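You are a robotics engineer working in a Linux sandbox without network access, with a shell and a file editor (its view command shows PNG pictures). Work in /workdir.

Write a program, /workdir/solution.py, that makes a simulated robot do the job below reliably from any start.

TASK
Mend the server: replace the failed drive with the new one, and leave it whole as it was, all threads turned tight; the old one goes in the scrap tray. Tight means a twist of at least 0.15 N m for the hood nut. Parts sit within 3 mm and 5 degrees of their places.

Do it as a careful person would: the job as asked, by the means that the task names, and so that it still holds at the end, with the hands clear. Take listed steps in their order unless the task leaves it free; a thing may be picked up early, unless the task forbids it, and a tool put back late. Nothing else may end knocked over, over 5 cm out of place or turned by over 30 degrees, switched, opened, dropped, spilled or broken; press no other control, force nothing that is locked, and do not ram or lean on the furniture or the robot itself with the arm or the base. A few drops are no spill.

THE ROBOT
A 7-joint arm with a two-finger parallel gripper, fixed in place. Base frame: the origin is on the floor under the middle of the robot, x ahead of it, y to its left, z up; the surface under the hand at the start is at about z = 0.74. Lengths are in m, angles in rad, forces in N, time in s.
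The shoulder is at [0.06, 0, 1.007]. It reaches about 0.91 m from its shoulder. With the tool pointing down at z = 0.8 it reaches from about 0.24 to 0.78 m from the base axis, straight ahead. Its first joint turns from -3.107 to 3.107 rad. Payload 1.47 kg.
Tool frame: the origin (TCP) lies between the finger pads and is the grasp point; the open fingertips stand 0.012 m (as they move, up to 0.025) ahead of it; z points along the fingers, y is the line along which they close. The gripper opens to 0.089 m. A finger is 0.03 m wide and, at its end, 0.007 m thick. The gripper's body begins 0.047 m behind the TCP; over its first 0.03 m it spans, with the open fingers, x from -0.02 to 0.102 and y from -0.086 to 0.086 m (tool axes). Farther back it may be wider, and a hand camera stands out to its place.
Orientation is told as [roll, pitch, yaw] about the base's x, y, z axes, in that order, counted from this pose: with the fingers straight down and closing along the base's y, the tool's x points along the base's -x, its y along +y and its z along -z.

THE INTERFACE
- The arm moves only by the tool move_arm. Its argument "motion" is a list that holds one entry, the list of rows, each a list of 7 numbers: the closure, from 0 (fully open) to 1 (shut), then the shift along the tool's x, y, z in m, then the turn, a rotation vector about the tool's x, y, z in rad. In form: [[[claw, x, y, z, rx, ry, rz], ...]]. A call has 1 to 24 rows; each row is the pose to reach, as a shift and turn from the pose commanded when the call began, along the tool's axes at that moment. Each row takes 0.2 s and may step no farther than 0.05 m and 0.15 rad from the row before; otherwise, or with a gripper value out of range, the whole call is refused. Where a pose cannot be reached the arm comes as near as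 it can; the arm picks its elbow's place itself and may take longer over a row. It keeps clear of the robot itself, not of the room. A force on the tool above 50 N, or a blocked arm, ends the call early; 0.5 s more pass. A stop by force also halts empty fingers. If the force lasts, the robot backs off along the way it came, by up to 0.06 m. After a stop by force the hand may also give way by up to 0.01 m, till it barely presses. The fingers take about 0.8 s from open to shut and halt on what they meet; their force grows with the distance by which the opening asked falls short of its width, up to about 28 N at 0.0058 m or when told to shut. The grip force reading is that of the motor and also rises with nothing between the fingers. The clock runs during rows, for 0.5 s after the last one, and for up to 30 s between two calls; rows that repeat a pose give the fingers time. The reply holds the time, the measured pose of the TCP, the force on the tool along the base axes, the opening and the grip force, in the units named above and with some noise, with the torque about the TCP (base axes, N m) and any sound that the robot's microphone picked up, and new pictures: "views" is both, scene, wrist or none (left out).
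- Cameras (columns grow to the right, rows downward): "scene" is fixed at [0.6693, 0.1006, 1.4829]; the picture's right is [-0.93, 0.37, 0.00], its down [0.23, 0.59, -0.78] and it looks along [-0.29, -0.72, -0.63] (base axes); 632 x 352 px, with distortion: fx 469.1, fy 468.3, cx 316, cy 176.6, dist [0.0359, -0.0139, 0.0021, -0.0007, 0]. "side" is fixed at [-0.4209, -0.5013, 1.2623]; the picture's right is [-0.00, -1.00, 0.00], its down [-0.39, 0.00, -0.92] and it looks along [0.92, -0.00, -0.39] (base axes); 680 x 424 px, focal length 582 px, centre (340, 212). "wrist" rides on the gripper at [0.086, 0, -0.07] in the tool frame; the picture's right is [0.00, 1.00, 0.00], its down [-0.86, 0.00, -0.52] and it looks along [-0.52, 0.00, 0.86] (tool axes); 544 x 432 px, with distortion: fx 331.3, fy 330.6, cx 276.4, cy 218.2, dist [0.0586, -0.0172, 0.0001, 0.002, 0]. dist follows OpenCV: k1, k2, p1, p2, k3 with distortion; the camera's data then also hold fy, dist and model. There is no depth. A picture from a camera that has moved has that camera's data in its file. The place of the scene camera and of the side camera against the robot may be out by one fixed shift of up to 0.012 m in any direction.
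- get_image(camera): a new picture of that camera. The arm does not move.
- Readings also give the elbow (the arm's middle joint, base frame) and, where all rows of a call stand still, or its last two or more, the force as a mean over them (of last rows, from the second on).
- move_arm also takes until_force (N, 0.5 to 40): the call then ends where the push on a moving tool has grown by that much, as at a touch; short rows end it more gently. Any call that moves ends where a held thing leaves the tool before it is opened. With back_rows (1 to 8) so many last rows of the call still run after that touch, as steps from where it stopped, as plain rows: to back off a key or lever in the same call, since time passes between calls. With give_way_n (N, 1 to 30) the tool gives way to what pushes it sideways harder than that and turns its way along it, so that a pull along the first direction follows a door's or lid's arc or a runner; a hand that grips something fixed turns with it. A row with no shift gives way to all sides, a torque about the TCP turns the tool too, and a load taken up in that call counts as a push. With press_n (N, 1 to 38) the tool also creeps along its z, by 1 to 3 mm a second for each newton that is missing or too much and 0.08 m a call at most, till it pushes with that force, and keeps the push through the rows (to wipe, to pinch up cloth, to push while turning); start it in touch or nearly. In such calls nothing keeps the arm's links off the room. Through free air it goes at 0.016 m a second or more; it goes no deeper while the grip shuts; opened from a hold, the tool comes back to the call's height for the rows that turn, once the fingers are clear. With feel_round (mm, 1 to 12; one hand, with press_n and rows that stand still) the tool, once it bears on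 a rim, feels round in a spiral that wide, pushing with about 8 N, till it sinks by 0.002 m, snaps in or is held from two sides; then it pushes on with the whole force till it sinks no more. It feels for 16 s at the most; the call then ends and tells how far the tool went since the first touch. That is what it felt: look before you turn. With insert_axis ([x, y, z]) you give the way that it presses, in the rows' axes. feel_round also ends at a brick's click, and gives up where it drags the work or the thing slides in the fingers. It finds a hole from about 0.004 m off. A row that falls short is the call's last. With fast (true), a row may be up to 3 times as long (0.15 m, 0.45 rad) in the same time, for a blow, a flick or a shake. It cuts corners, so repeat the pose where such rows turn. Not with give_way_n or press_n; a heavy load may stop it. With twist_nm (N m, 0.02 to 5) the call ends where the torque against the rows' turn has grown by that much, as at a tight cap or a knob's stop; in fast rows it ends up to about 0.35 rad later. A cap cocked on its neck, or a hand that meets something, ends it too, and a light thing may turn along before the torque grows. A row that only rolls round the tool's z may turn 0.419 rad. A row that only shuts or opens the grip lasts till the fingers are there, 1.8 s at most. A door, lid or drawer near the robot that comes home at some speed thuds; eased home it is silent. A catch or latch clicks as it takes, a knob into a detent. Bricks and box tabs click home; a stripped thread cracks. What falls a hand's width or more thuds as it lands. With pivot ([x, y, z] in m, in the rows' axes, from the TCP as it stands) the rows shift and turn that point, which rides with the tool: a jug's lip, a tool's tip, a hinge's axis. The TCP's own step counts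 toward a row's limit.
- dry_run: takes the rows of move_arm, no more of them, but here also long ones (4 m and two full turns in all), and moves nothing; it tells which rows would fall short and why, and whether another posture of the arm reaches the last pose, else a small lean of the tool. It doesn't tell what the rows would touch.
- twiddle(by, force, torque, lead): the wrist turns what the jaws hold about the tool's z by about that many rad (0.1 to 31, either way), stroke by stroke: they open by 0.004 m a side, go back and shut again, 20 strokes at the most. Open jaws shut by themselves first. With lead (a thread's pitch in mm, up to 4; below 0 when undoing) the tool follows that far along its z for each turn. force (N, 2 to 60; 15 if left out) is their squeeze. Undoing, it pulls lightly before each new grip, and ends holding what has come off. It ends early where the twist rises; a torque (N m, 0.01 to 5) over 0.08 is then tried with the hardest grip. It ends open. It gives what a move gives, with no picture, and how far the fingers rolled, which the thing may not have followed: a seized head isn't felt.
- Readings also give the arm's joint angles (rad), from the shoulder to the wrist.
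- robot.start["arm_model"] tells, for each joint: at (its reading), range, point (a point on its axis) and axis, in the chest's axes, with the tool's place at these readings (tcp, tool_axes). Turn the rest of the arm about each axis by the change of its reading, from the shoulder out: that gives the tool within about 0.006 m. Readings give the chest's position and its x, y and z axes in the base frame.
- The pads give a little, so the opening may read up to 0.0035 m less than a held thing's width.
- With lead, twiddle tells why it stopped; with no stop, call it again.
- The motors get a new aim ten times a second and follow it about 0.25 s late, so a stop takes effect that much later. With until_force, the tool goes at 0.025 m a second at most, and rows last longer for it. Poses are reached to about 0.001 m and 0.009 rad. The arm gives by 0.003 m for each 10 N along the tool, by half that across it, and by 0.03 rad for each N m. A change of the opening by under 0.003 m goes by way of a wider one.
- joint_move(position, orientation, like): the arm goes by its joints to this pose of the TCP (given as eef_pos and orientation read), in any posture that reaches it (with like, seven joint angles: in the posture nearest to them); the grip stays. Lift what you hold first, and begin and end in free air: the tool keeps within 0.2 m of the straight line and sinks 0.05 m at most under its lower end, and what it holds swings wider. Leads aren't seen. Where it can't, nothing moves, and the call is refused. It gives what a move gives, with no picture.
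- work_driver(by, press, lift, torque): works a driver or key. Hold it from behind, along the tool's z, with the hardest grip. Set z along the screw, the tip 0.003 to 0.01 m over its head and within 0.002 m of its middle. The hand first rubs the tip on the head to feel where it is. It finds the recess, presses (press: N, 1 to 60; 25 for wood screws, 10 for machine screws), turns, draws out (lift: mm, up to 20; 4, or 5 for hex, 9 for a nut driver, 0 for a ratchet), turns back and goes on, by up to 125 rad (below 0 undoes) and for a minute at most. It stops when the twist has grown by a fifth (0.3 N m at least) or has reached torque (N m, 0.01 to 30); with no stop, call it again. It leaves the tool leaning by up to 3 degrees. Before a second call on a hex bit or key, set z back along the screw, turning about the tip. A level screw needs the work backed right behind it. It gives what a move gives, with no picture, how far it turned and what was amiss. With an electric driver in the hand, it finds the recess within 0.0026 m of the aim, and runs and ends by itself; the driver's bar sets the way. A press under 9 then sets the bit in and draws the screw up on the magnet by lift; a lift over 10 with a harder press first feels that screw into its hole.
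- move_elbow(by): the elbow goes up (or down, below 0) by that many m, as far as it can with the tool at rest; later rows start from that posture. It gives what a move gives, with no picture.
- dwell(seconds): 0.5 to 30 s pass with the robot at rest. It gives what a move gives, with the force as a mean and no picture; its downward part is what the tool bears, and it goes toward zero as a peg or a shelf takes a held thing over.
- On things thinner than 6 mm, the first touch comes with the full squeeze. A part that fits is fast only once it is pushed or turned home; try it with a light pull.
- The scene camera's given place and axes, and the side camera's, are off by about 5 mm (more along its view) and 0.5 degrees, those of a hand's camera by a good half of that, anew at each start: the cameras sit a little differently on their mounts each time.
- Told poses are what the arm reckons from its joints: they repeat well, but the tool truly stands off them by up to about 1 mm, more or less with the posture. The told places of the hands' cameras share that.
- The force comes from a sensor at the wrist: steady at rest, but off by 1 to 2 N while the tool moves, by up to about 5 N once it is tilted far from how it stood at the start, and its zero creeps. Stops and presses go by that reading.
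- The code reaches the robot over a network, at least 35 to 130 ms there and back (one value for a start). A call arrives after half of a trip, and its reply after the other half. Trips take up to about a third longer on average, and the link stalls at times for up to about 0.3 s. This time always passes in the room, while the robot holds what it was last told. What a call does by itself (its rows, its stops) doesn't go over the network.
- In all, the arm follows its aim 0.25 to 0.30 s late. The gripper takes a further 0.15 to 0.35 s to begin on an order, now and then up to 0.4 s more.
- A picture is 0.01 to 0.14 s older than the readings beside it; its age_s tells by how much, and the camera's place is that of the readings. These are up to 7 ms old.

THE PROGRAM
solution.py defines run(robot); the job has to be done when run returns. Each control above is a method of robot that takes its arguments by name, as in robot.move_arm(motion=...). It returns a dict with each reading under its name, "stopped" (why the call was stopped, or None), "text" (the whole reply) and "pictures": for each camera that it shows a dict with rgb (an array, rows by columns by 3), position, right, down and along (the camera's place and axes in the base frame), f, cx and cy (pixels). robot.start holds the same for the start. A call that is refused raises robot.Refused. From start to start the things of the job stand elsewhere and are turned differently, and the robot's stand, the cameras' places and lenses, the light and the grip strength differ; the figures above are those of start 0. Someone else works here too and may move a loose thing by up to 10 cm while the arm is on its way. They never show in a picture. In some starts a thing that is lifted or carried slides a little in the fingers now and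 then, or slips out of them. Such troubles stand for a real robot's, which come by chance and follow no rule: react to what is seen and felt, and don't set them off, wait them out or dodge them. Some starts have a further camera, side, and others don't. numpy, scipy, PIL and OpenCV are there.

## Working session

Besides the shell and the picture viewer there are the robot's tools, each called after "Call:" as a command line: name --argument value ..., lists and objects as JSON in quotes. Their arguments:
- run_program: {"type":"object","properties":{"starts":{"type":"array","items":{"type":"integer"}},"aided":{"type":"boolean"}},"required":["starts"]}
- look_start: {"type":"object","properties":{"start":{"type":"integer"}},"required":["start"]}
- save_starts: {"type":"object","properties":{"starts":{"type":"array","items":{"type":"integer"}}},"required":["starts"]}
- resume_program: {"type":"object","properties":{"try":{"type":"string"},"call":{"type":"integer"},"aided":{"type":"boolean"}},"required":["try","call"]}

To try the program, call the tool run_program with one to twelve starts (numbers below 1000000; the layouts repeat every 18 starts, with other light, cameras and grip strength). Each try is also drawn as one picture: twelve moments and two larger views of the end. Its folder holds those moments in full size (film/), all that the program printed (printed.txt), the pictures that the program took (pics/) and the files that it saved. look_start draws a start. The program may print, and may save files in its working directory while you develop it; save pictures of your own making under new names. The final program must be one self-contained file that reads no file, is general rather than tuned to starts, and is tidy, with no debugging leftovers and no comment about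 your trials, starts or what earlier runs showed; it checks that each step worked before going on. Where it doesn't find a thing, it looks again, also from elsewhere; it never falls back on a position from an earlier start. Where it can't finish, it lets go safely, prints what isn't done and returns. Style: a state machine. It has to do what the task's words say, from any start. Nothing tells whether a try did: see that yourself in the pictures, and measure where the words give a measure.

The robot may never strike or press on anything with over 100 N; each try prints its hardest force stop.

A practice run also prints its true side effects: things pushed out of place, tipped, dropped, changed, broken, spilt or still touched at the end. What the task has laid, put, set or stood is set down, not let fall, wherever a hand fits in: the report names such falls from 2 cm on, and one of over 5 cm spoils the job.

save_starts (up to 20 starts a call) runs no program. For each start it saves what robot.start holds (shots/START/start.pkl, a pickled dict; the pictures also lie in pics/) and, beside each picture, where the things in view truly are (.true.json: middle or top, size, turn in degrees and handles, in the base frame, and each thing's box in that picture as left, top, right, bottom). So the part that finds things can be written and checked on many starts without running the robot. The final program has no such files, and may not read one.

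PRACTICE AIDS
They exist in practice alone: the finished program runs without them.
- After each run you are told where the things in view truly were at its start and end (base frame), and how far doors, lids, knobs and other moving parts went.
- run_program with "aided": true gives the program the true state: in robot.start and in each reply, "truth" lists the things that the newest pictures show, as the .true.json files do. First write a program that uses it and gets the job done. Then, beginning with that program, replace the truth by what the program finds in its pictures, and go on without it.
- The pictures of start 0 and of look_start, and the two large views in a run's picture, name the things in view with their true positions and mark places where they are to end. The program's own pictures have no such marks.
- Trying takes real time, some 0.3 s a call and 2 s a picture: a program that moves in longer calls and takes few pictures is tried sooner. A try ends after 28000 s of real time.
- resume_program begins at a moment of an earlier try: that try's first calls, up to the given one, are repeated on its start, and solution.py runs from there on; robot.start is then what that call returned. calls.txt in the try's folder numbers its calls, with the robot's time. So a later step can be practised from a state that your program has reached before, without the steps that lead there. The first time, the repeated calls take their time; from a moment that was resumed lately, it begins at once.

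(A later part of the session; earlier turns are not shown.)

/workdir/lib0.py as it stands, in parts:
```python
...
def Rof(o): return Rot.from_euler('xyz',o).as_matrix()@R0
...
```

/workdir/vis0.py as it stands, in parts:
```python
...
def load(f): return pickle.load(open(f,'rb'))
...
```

View /workdir/tmp/m1.png

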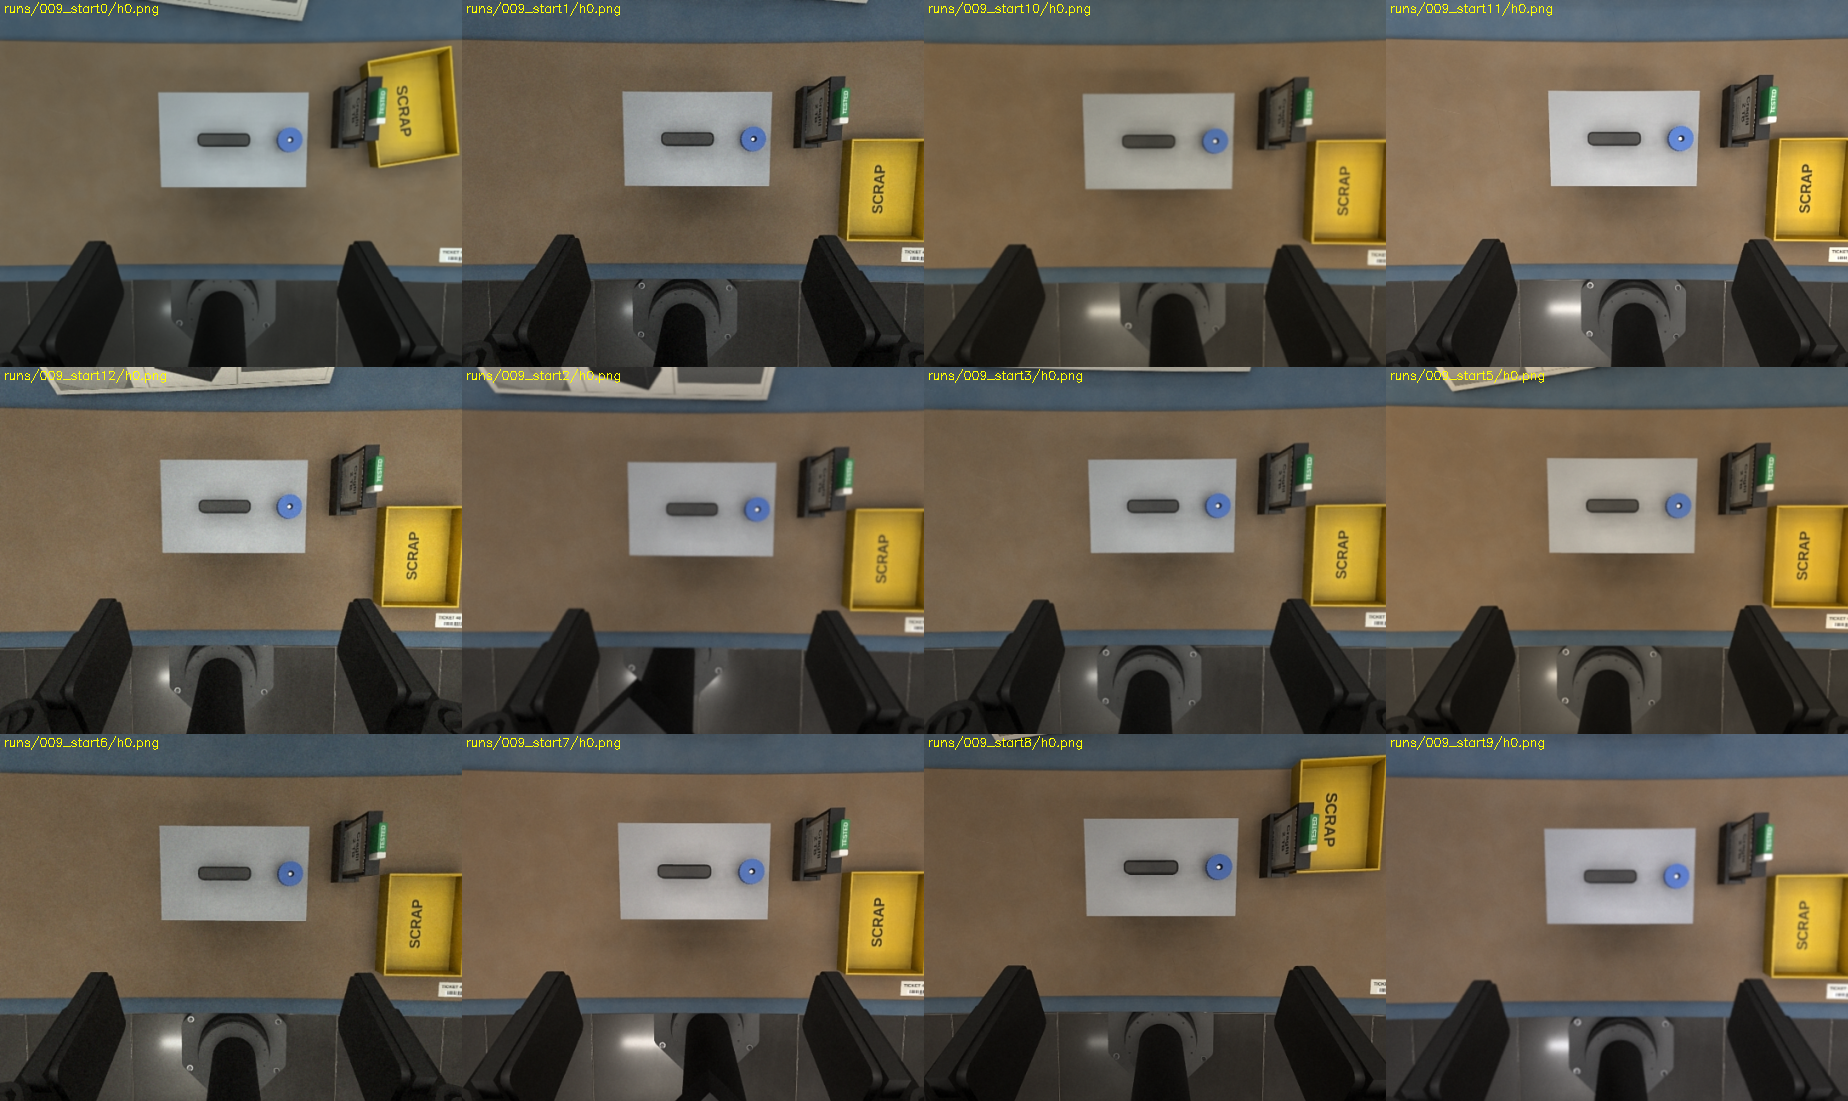

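View /workdir/tmp/m2.png

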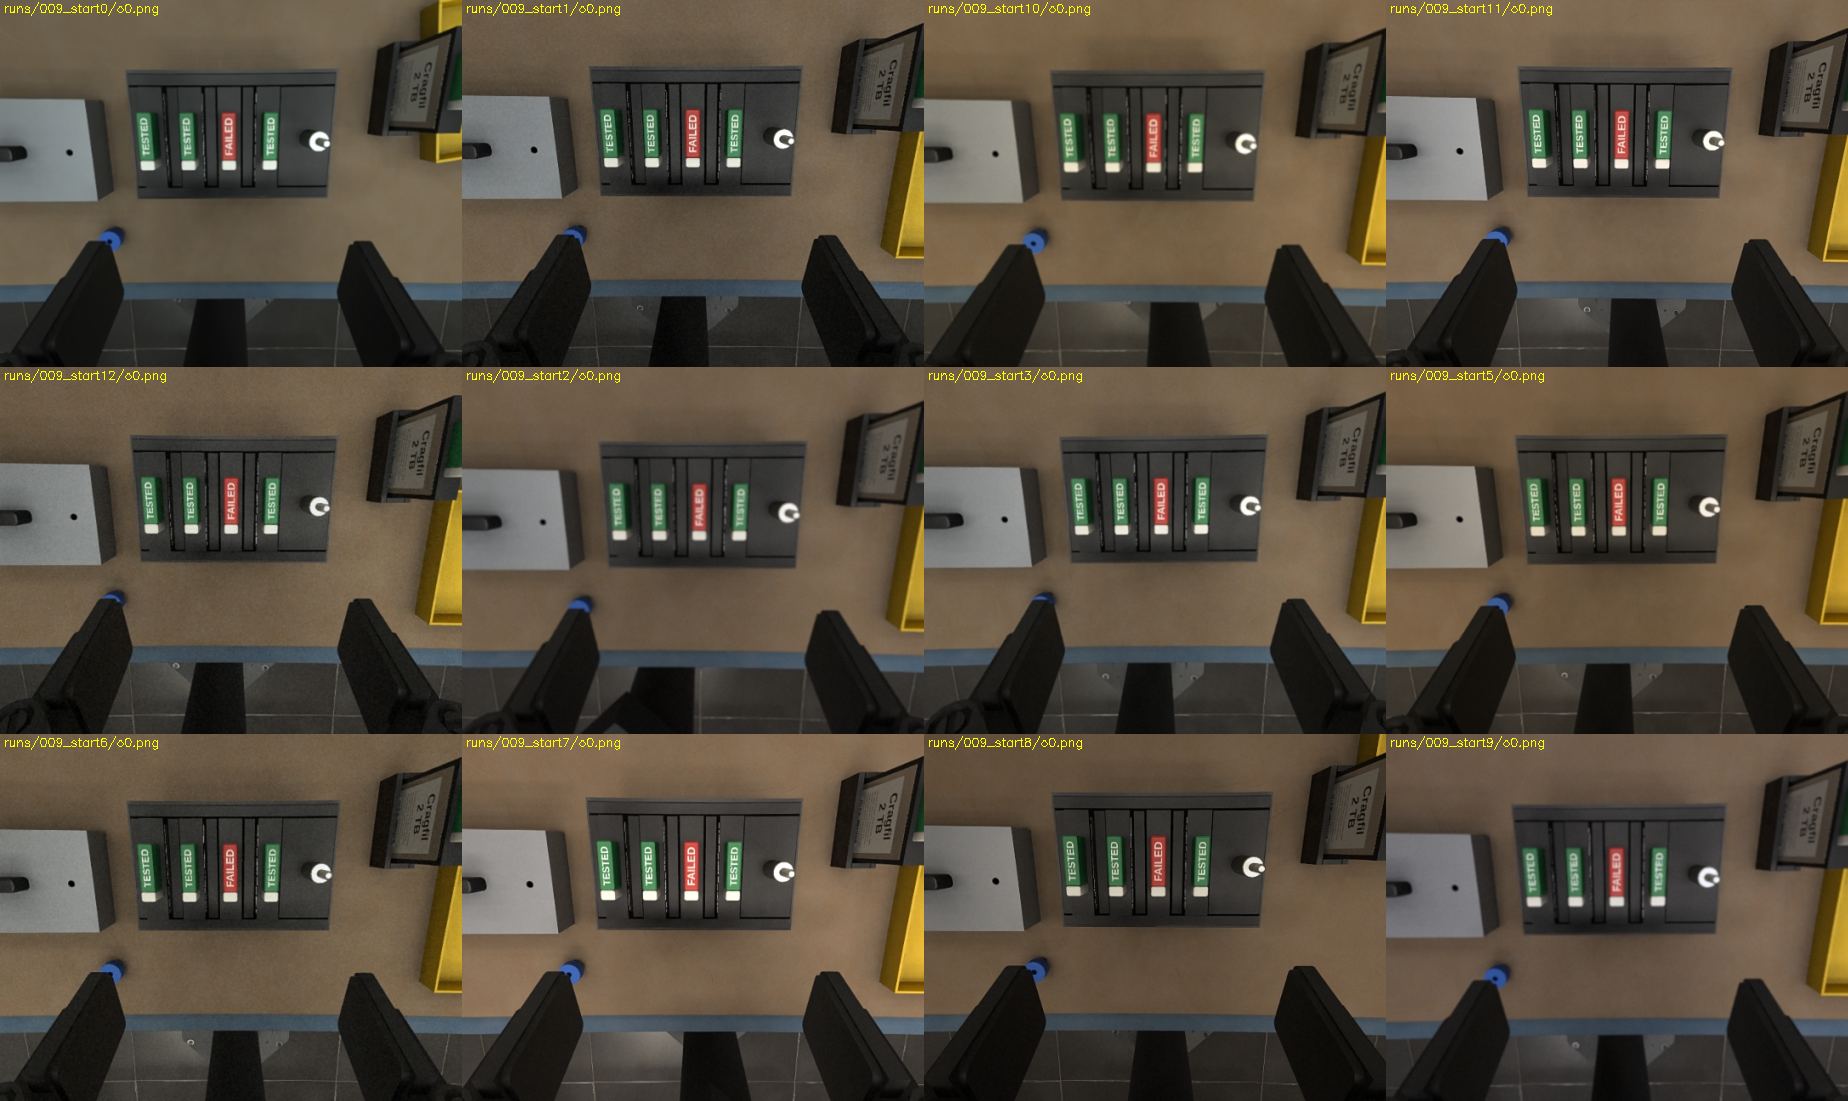

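View /workdir/tmp/m3.png

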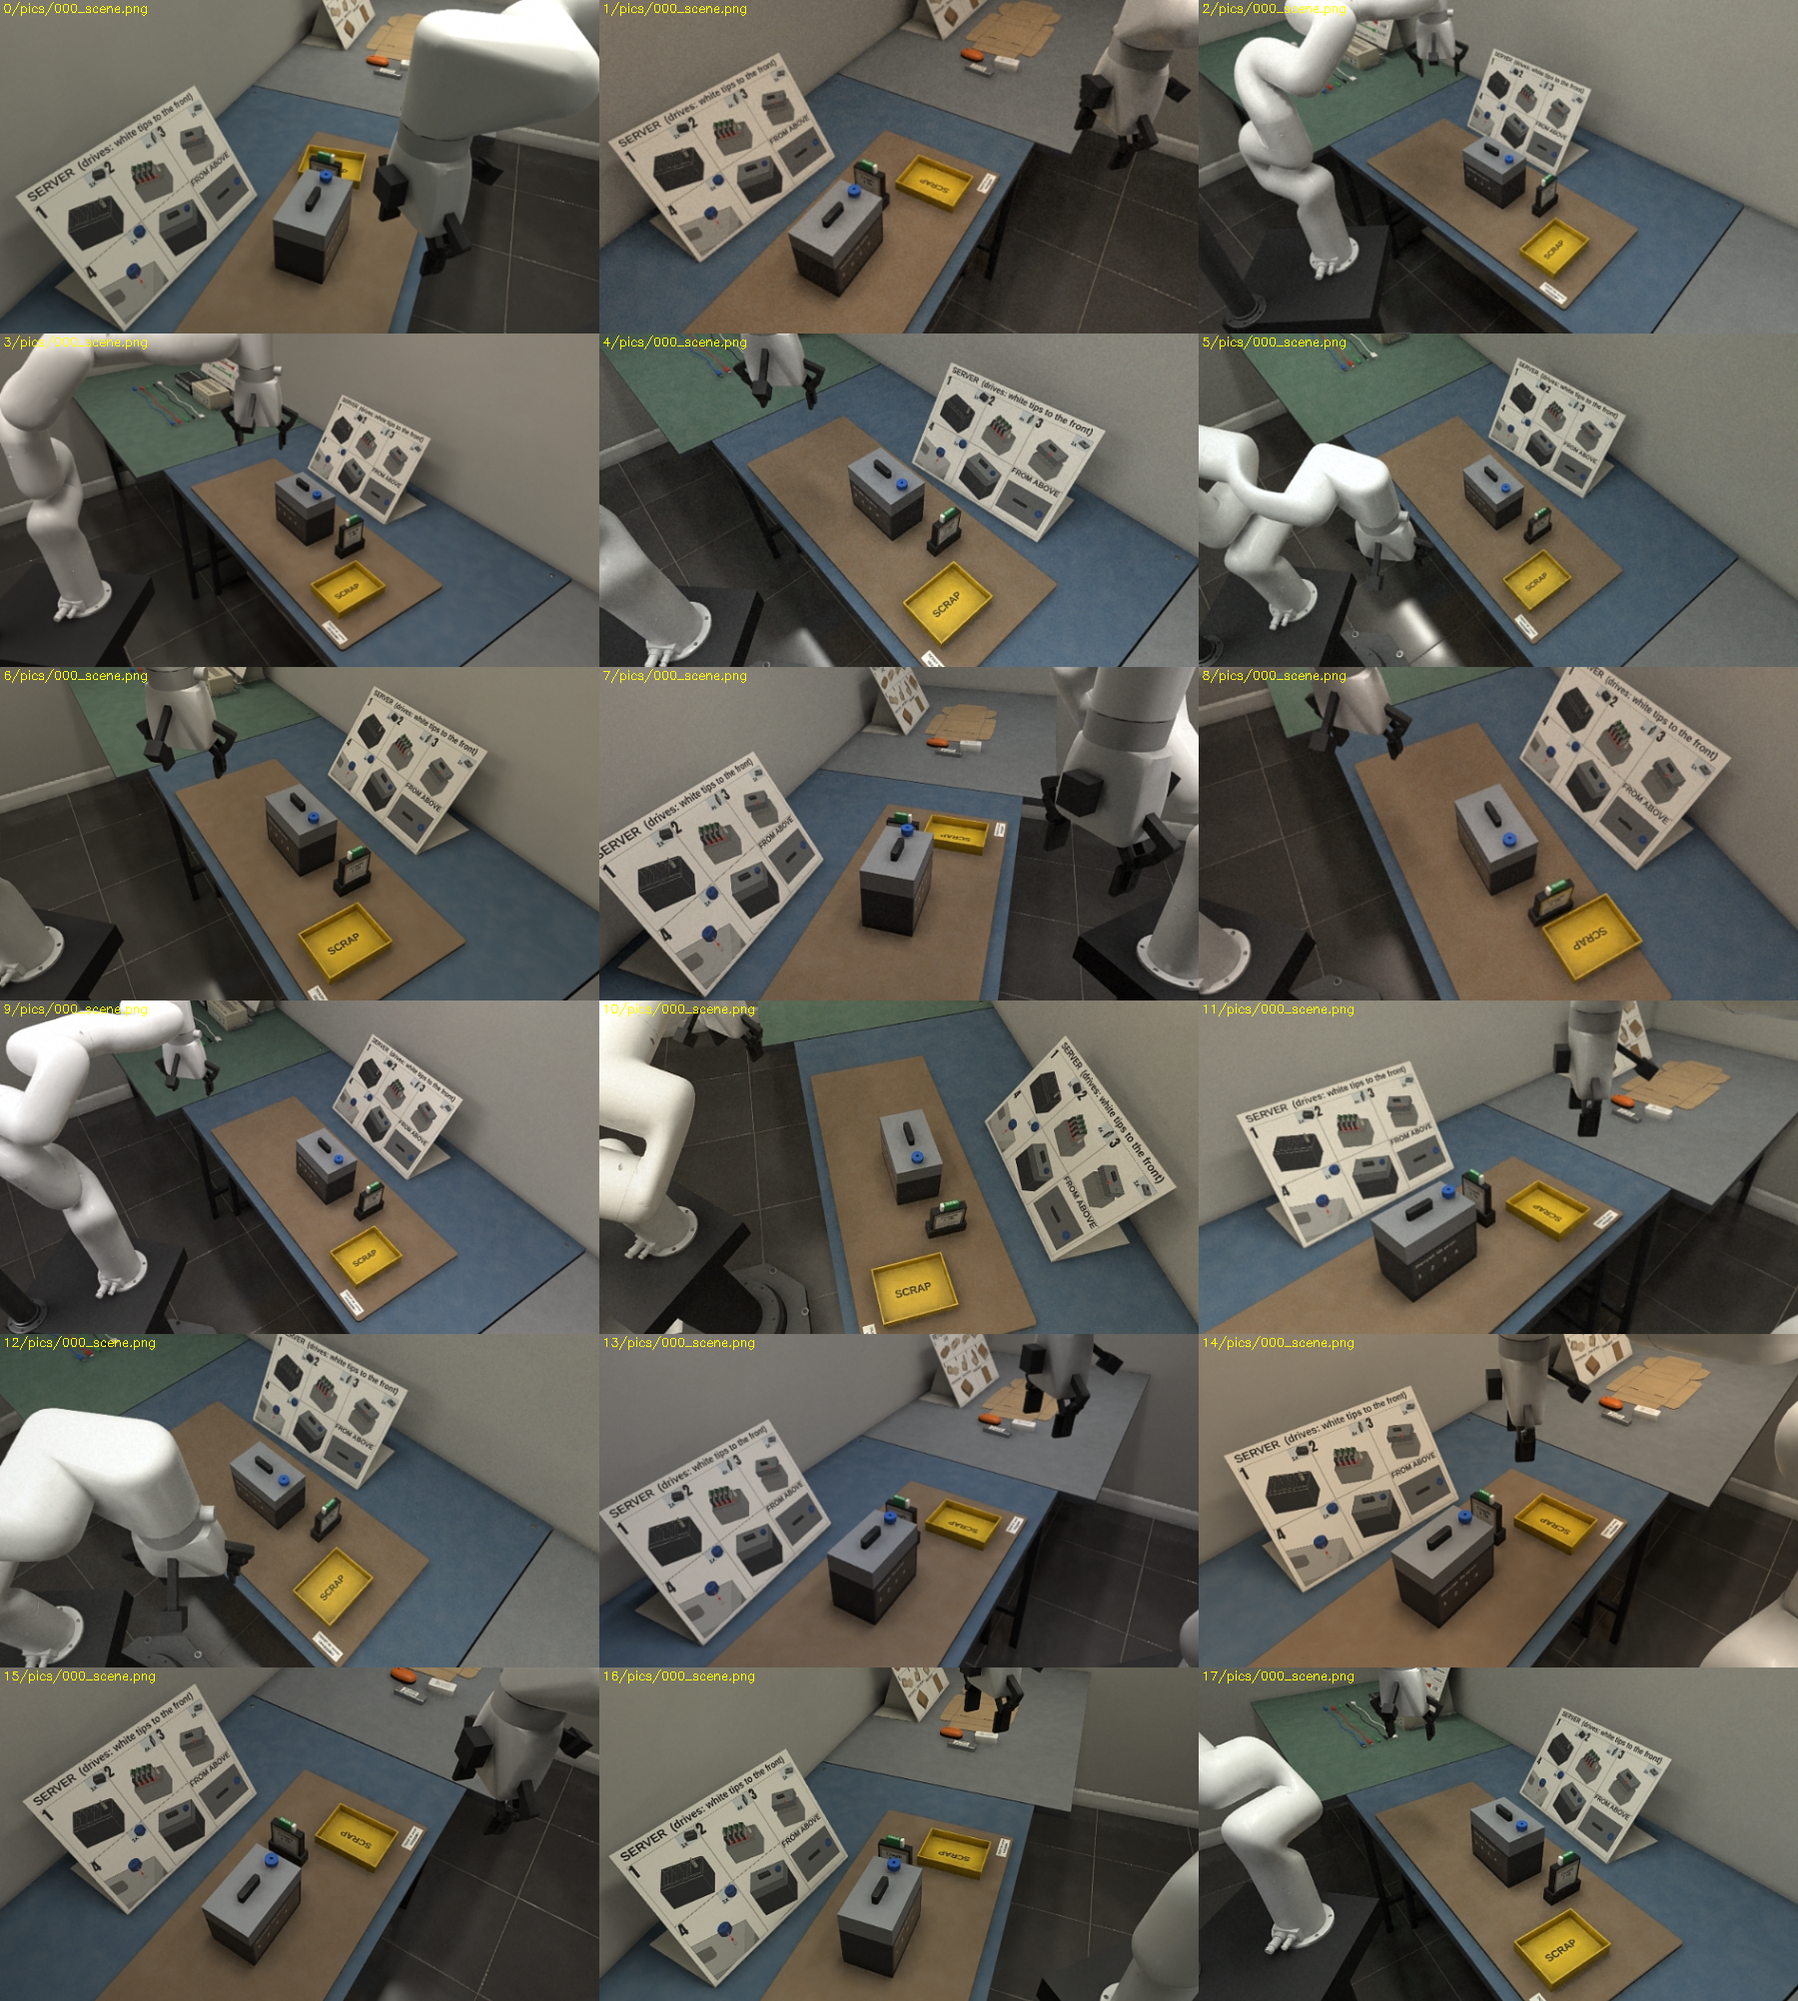

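```bash
cd /workdir && cat > an1.py <<'E'
import numpy as np, pickle, glob, json
from lib0 import *
np.set_printoptions(precision=4,suppress=True,linewidth=200)
for s in range(18):
    t={x['name']:x for x in json.load(open(f'shots/{s}/pics/000_scene.true.json'))['things']}
    st=pickle.load(open(f'shots/{s}/start.pkl','rb'))
    print(s,t['server hood']['centre'],t['server hood']['yaw'],'tray',t.get('scrap tray',{}).get('top'),t.get('scrap tray',{}).get('yaw'),'sh',st['chest position'],st['eef_pos'],list(st['pictures']))
p=pickle.load(open('runs/009_start3/h0.pkl','rb'));print({k:v for k,v in p['pic'].items() if k!='rgb'},p['eef'],p['ori'])
for s in [0,1,2,3,5,6,7,8,9,10,11,12]:
    out=[]
    for name,keys in [('hood nut',['n1','n2','n3']),('server hood',['g1','g2','g3']),('failed drive',['o3','t1','t2','t3']),('drive',['d2','d3','d4','d5','d6']),('server hood',['k2','k3','k4','k5']),('hood nut',['m2','m3','m4','m5'])]:
        o=[]
        for k in keys:
            try: d=pickle.load(open(f'runs/009_start{s}/{k}.pkl','rb'))
            except: continue
            c=[t for t in d['truth'] if t['name']==name]
            if not c: continue
            R=Rof(d['ori']); 
            c=min(c,key=lambda t:np.linalg.norm(np.array(t['centre'])-d['eef']-R[:,2]*0.07))
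            o.append('%s%s t%s'%(k,np.round(1000*R.T@(np.array(c['centre'])-d['eef'])).astype(int).tolist(),c.get('tilt')))
        out.append(' '.join(o))
    print(s); print('\n'.join('   '+o for o in out))
E
python an1.py; grep -n -B3 -A3 "left the tool" runs/009_start*/printed.txt | cut -c1-260
```

```text
0 [0.406, -0.477, 0.879] -135.0 tray [0.257, -0.699, 0.752] 144.0 sh [-0.0001, 0.0, 1.0069] [0.3963, -0.2024, 1.0589] ['scene', 'wrist', 'side']
1 [0.441, -0.512, 0.879] -135.0 tray [0.187, -0.668, 0.752] -45.0 sh [-0.0001, -0.0001, 1.007] [0.0221, -0.3817, 1.0986] ['scene', 'wrist', 'side']
2 [0.3, -0.441, 0.879] -135.0 tray [0.045, -0.597, 0.752] -45.0 sh [0.0, -0.0, 1.0071] [0.4104, -0.2929, 1.1069] ['scene', 'wrist', 'side']
3 [0.441, -0.512, 0.879] -135.0 tray [0.187, -0.668, 0.752] -45.0 sh [-0.0001, -0.0001, 1.0069] [0.2408, -0.4414, 1.1471] ['scene', 'wrist', 'side']
4 [0.406, -0.406, 0.879] -135.0 tray [0.151, -0.561, 0.752] -45.0 sh [0.0001, 0.0, 1.007] [0.4098, -0.2152, 1.0863] ['scene', 'wrist', 'side']
5 [0.441, -0.512, 0.879] -135.0 tray [0.187, -0.668, 0.752] -45.0 sh [-0.0001, -0.0, 1.0071] [0.0259, -0.3615, 1.1074] ['scene', 'wrist', 'side']
6 [0.477, -0.477, 0.879] -135.0 tray [0.222, -0.632, 0.752] -45.0 sh [0.0, -0.0, 1.007] [0.2904, -0.3312, 1.1083] ['scene', 'wrist', 'side']
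7 [0.441, -0.371, 0.879] -135.0 tray [0.187, -0.526, 0.752] -45.0 sh [-0.0001, 0.0001, 1.0071] [0.3921, -0.0067, 1.0858] ['scene', 'wrist', 'side']
8 [0.441, -0.441, 0.879] -135.0 tray [0.318, -0.679, 0.752] 136.0 sh [-0.0001, 0.0001, 1.0072] [0.3974, -0.2377, 1.0806] ['scene', 'wrist', 'side']
9 [0.477, -0.477, 0.879] -135.0 tray [0.222, -0.632, 0.752] -45.0 sh [0.0001, -0.0, 1.007] [0.4499, -0.1075, 1.0808] ['scene', 'wrist', 'side']
10 [0.477, -0.406, 0.879] -135.0 tray [0.222, -0.561, 0.752] -45.0 sh [-0.0001, 0.0002, 1.0069] [0.3886, -0.0511, 1.0718] ['scene', 'wrist', 'side']
11 [0.512, -0.441, 0.879] -135.0 tray None -45.0 sh [-0.0, -0.0001, 1.0069] [0.2316, -0.4702, 1.0737] ['scene', 'wrist', 'side']
12 [0.406, -0.477, 0.879] -135.0 tray None -45.0 sh [-0.0, -0.0002, 1.0073] [0.0483, -0.4037, 1.107] ['scene', 'wrist', 'side']
13 [0.477, -0.406, 0.879] -135.0 tray None -45.0 sh [-0.0001, -0.0, 1.007] [0.1878, -0.3465, 1.1393] ['scene', 'wrist', 'side']
14 [0.406, -0.406, 0.879] -135.0 tray None -45.0 sh [0.0, 0.0, 1.0071] [0.2636, -0.4455, 1.0702] ['scene', 'wrist', 'side']
15 [0.477, -0.406, 0.879] -135.0 tray [0.222, -0.561, 0.752] -45.0 sh [-0.0001, -0.0001, 1.0069] [0.1571, -0.3337, 1.147] ['scene', 'wrist', 'side']
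16 [0.406, -0.335, 0.879] -135.0 tray None -45.0 sh [-0.0002, 0.0, 1.0068] [0.1499, -0.4379, 1.1473] ['scene', 'wrist', 'side']
17 [0.335, -0.406, 0.879] -135.0 tray [0.08, -0.561, 0.752] -45.0 sh [0.0001, -0.0001, 1.0069] [0.414, -0.1604, 1.0566] ['scene', 'wrist', 'side']
{'position': array([ 0.4279, -0.4971,  1.2099]), 'right': array([-0.7059, -0.7084,  0.0005]), 'down': array([-0.7052,  0.7027,  0.0953]), 'along': array([-0.0678,  0.0669, -0.9954]), 'f': 331.3, 'cx': 276.4, 'cy': 218.2, 'fy': 330.6, 'dist': array([ 0.0586, -0.0172,  0.0001,  0.002 ,  0.    ]), 'model': 'radial', 'age_s': 0.037} [0.3935, -0.4641, 1.1094] [0.003, 0.449, 2.36]
0
   n1[0, 0, 17] t0 n2[0, 1, 18] t1 n3[0, 0, 19] t1
   g1[3, 0, 37] t0 g2[2, 0, 38] t0 g3[2, 0, 38] t0
   o3[30, 0, 67] t0 t1[30, 0, 66] t77 t2[29, 0, 67] t78 t3[29, 0, 68] t77
   d2[-17, 0, 71] t0 d3[-20, 0, 81] t0 d4[-65, 28, 204] t0
   
   
1
   n1[0, 0, 18] t0 n2[0, 0, 19] t1 n3[1, 0, 19] t1
   g1[4, 0, 38] t0 g2[4, -1, 38] t0 g3[4, 0, 41] t0
   o3[31, 0, 68] t0 t1[31, 0, 69] t77 t2[30, 1, 68] t77 t3[31, 0, 69] t77
   d2[-19, 0, 71] t0 d3[-17, 0, 71] t0 d4[-20, 0, 75] t1 d5[-22, -1, 77] t1 d6[-20, 1, 76] t0
   k2[4, 0, 37] t0 k3[4, 0, 36] t0 k4[4, 0, 36] t0 k5[4, 0, 36] t0
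   m2[0, 0, 17] t1 m3[1, 0, 16] t1 m4[-1, 0, 18] t1 m5[-1, 0, 17] t0
2
   n1[1, 1, 18] t0 n2[-1, 0, 18] t1 n3[0, 0, 18] t1
   g1[4, 0, 38] t0 g2[3, 0, 38] t0 g3[4, 1, 38] t0
   o3[29, -1, 66] t0 t1[29, 0, 64] t78 t2[28, 0, 64] t78 t3[29, -1, 64] t79
   d2[-17, 0, 72] t0 d3[-18, 0, 73] t0 d4[-19, -2, 78] t1 d5[-19, -1, 77] t1 d6[-19, 0, 77] t0
   k2[4, 0, 38] t0 k3[5, 0, 38] t0 k4[4, 0, 38] t0 k5[4, 1, 38] t0
   m2[1, 0, 18] t1 m3[1, 0, 18] t1 m4[1, 0, 18] t1 m5[1, 1, 18] t0
3
   n1[0, 0, 17] t0 n2[0, 0, 19] t1 n3[0, 0, 18] t1
   g1[4, 0, 38] t0 g2[3, 0, 39] t0 g3[4, 0, 38] t0
   o3[28, -1, 67] t0 t1[27, 0, 67] t77 t2[27, -1, 68] t77 t3[28, -1, 67] t78
   d2[-16, 0, 71] t1 d3[-16, 0, 71] t0 d4[-18, -2, 76] t2 d5[-18, -2, 75] t2 d6[-18, 0, 76] t0
   k2[4, 0, 37] t0 k3[4, -1, 38] t0 k4[4, 0, 38] t0 k5[3, 0, 38] t0
   m2[0, 0, 17] t2 m3[0, 0, 17] t1 m4[0, 0, 16] t1 m5[0, 0, 17] t0
5
   n1[0, -1, 18] t0 n2[0, 0, 17] t1 n3[-1, 0, 17] t1
   g1[4, 0, 37] t0 g2[4, 0, 37] t0 g3[4, 0, 37] t0
   o3[29, 0, 67] t0 t1[28, 0, 68] t77 t2[28, -2, 68] t77 t3[29, 0, 67] t79
   d2[-17, -1, 71] t0 d3[-16, 0, 71] t0 d4[-18, 0, 75] t1 d5[-19, 0, 75] t1 d6[-18, 0, 75] t0
   k2[3, 0, 37] t0 k3[3, 0, 37] t0 k4[4, 0, 38] t0 k5[4, 0, 38] t0
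   m2[2, -1, 17] t0 m3[1, 0, 17] t0 m4[1, 0, 17] t0 m5[1, 0, 17] t0
6
   n1[0, 0, 18] t0 n2[-1, 0, 18] t1 n3[0, 0, 18] t1
   g1[4, 0, 38] t0 g2[4, 0, 38] t0 g3[4, 0, 38] t0
   o3[28, 1, 66] t0 t1[28, 0, 67] t77 t2[28, 0, 67] t77 t3[30, 0, 66] t79
   d2[-18, 0, 71] t0 d3[-18, 0, 71] t0 d4[-21, -2, 77] t1 d5[-21, -1, 75] t1 d6[-20, 0, 76] t0
   k2[3, 0, 36] t0 k3[2, 0, 37] t0 k4[2, 0, 37] t0 k5[3, -1, 37] t0
   m2[0, 0, 17] t1 m3[0, 0, 18] t1 m4[0, 1, 19] t1 m5[0, 0, 17] t0
7
   n1[0, 0, 18] t0 n2[0, 1, 17] t1 n3[0, 0, 18] t1
   g1[5, 0, 40] t0 g2[4, 0, 39] t0 g3[5, 0, 40] t0
   o3[29, 0, 67] t0 t1[24, -1, 70] t73 t2[25, 0, 70] t73 t3[26, 1, 69] t74
   d2[-18, 0, 72] t0 d3[-18, 0, 72] t0 d4[-20, 0, 77] t1 d5[-21, 0, 77] t1 d6[-19, 0, 78] t0
   k2[2, 0, 207] t0
   
8
   n1[1, 0, 18] t0 n2[-1, -1, 17] t1 n3[-1, 0, 18] t1
   g1[4, 0, 38] t0 g2[4, 0, 38] t0 g3[4, 1, 39] t0
   o3[29, 0, 66] t0 t1[28, 0, 67] t77 t2[28, -1, 67] t78 t3[30, -1, 66] t79
   d2[-17, 0, 71] t0 d3[-17, 0, 71] t0 d4[-19, -1, 75] t1 d5[-19, 0, 75] t1 d6[-18, -1, 75] t0
   k2[6, -96, 208] t0
   
9
   n1[-1, 0, 18] t0 n2[-1, 0, 19] t1 n3[0, 0, 20] t1
   g1[3, 0, 39] t0 g2[3, 0, 39] t0 g3[4, 0, 39] t0
   o3[29, 0, 66] t0 t1[28, -1, 67] t78 t2[29, 0, 66] t78 t3[29, 0, 65] t79
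   d2[-18, 0, 71] t0 d3[-18, 0, 72] t0 d4[-20, 0, 77] t1 d5[-20, 0, 76] t1 d6[-19, 0, 77] t0
   k2[4, 0, 38] t0 k3[4, 0, 38] t0 k4[4, 0, 38] t0 k5[4, 0, 38] t0
   m2[0, 0, 17] t0 m3[0, -1, 17] t0 m4[0, 0, 19] t0 m5[0, 0, 17] t0
10
   n1[-1, 0, 18] t0 n2[0, 1, 20] t1 n3[0, 1, 20] t1
   g1[5, 0, 39] t0 g2[4, 0, 38] t0 g3[4, 1, 39] t0
   o3[29, 0, 66] t0 t1[29, 0, 66] t78 t2[30, 0, 66] t78 t3[31, -1, 65] t80
   d2[-17, 1, 72] t0 d3[-17, 0, 72] t0 d4[-19, -3, 77] t1 d5[-21, 0, 77] t1 d6[-19, 1, 78] t0
   k2[30, -81, 207] t0
   
11
   n1[0, 1, 18] t0 n2[-1, -1, 17] t1 n3[-1, 0, 17] t1
   g1[3, 0, 38] t0 g2[4, 1, 38] t0 g3[4, 1, 38] t0
   o3[30, 0, 66] t0 t1[28, -1, 67] t77 t2[28, -1, 67] t77 t3[29, 0, 66] t79
   d2[-17, 0, 72] t0 d3[-17, 0, 72] t0 d4[-20, -3, 76] t1 d5[-19, -1, 76] t1 d6[-19, 0, 76] t0
   k2[5, 0, 38] t0 k3[5, 0, 38] t0 k4[5, 0, 37] t0 k5[4, 0, 38] t0
   m2[2, 0, 18] t1 m3[2, 0, 18] t1 m4[2, -1, 18] t1 m5[3, 0, 18] t1
12
   n1[0, 0, 17] t0 n2[1, 0, 17] t1 n3[1, -1, 17] t1
   g1[4, 0, 38] t0 g2[4, 0, 41] t0 g3[5, -1, 41] t0
   o3[30, 0, 67] t0 t1[29, 0, 67] t77 t2[29, -1, 68] t77 t3[30, 1, 67] t78
   d2[-17, 0, 72] t0 d3[-17, 0, 72] t0 d4[-19, -2, 76] t2 d5[-19, -2, 76] t1 d6[-19, 0, 76] t0
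   k2[3, -1, 37] t0 k3[5, 0, 38] t0 k4[4, 0, 38] t0 k5[5, -1, 38] t0
   m2[0, 0, 18] t0 m3[-1, 1, 18] t0 m4[0, 0, 17] t0 m5[0, 0, 18] t0
runs/009_start0/printed.txt-57-grip new 287.7 [0.3075, -0.6192, 0.8829] [0.0, 0.351, 2.36] F [0.12, -0.03, -0.74] M [-0.05, -0.03, 0.01] w 0.0101 28.1 
runs/009_start0/printed.txt-58-lift 290.6 [0.3077, -0.6193, 0.9282] [0.002, 0.351, 2.36] F [0.4, -0.3, -3.0] M [0.01, 0.04, 0.01] w 0.0101 27.8 
runs/009_start0/printed.txt-59-out 292.3 [0.279, -0.5907, 1.033] [0.002, 0.351, 2.36] F [-0.07, 0.69, -2.75] M [-0.08, 0.01, -0.01] w 0.0101 27.7 
runs/009_start0/printed.txt:60: 294.4 [0.4009, -0.4691, 1.0354] [0.005, 0.352, 2.36] F [-0.3, -0.5, -1.0] M [0.02, -0.07, 0.04] w 0.0 23.1 heard: pop; stopped in row 5: the held thing left the tool; the commanded pose is now the measured one
runs/009_start0/printed.txt-61-LOST new
runs/009_start0/printed.txt-62-{'drives': [{'name': 'drive', 'centre': [0.448, -0.434, 0.822], 'size': [0.017, 0.076, 0.124], 'yaw': -135.0, 'tilt': 0, 'foot_top_z': [0.76, 0.884]}, {'name': 'drive', 'centre': [0.428, -0.455, 0.822], 'size': [0.017, 0.076, 0.1
--
runs/009_start7/printed.txt-69- 310.1 [0.5894, -0.1942, 0.8361] [0.003, 0.004, 0.785] F [0.2, 0.0, 0.6] M [-0.02, 0.03, 0.0] w 0.0356 0.1 
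runs/009_start7/printed.txt-70- 311.7 [0.5893, -0.1934, 0.8163] [0.003, 0.004, 0.785] F [0.0, 0.6, 0.3] M [-0.09, 0.01, 0.02] w 0.0356 0.0 
runs/009_start7/printed.txt-71-grip hood 313.6 [0.5892, -0.1933, 0.8162] [0.003, 0.002, 0.785] F [-0.12, 0.53, 0.44] M [0.01, -0.01, 0.01] w 0.0141 28.1 
runs/009_start7/printed.txt:72: 315.5 [0.59, -0.1928, 0.9863] [-0.002, 0.0, 0.785] F [0.2, 0.2, 0.2] M [-0.02, 0.04, 0.01] w 0.0 23.0 stopped in row 5: the held thing left the tool; the commanded pose is now the measured one
runs/009_start7/printed.txt-73-   CH k2 server hood [0.589, -0.195, 0.779] -135.0 0
runs/009_start7/printed.txt-74-LOST hood
runs/009_start7/printed.txt-75-{'drives': [{'name': 'drive', 'centre': [0.484, -0.328, 0.822], 'size': [0.017, 0.076, 0.124], 'yaw': -135.0, 'tilt': 0, 'foot_top_z': [0.76, 0.884]}, {'name': 'drive', 'centre': [0.463, -0.349, 0.822], 'size': [0.017, 0.076, 0.1
```

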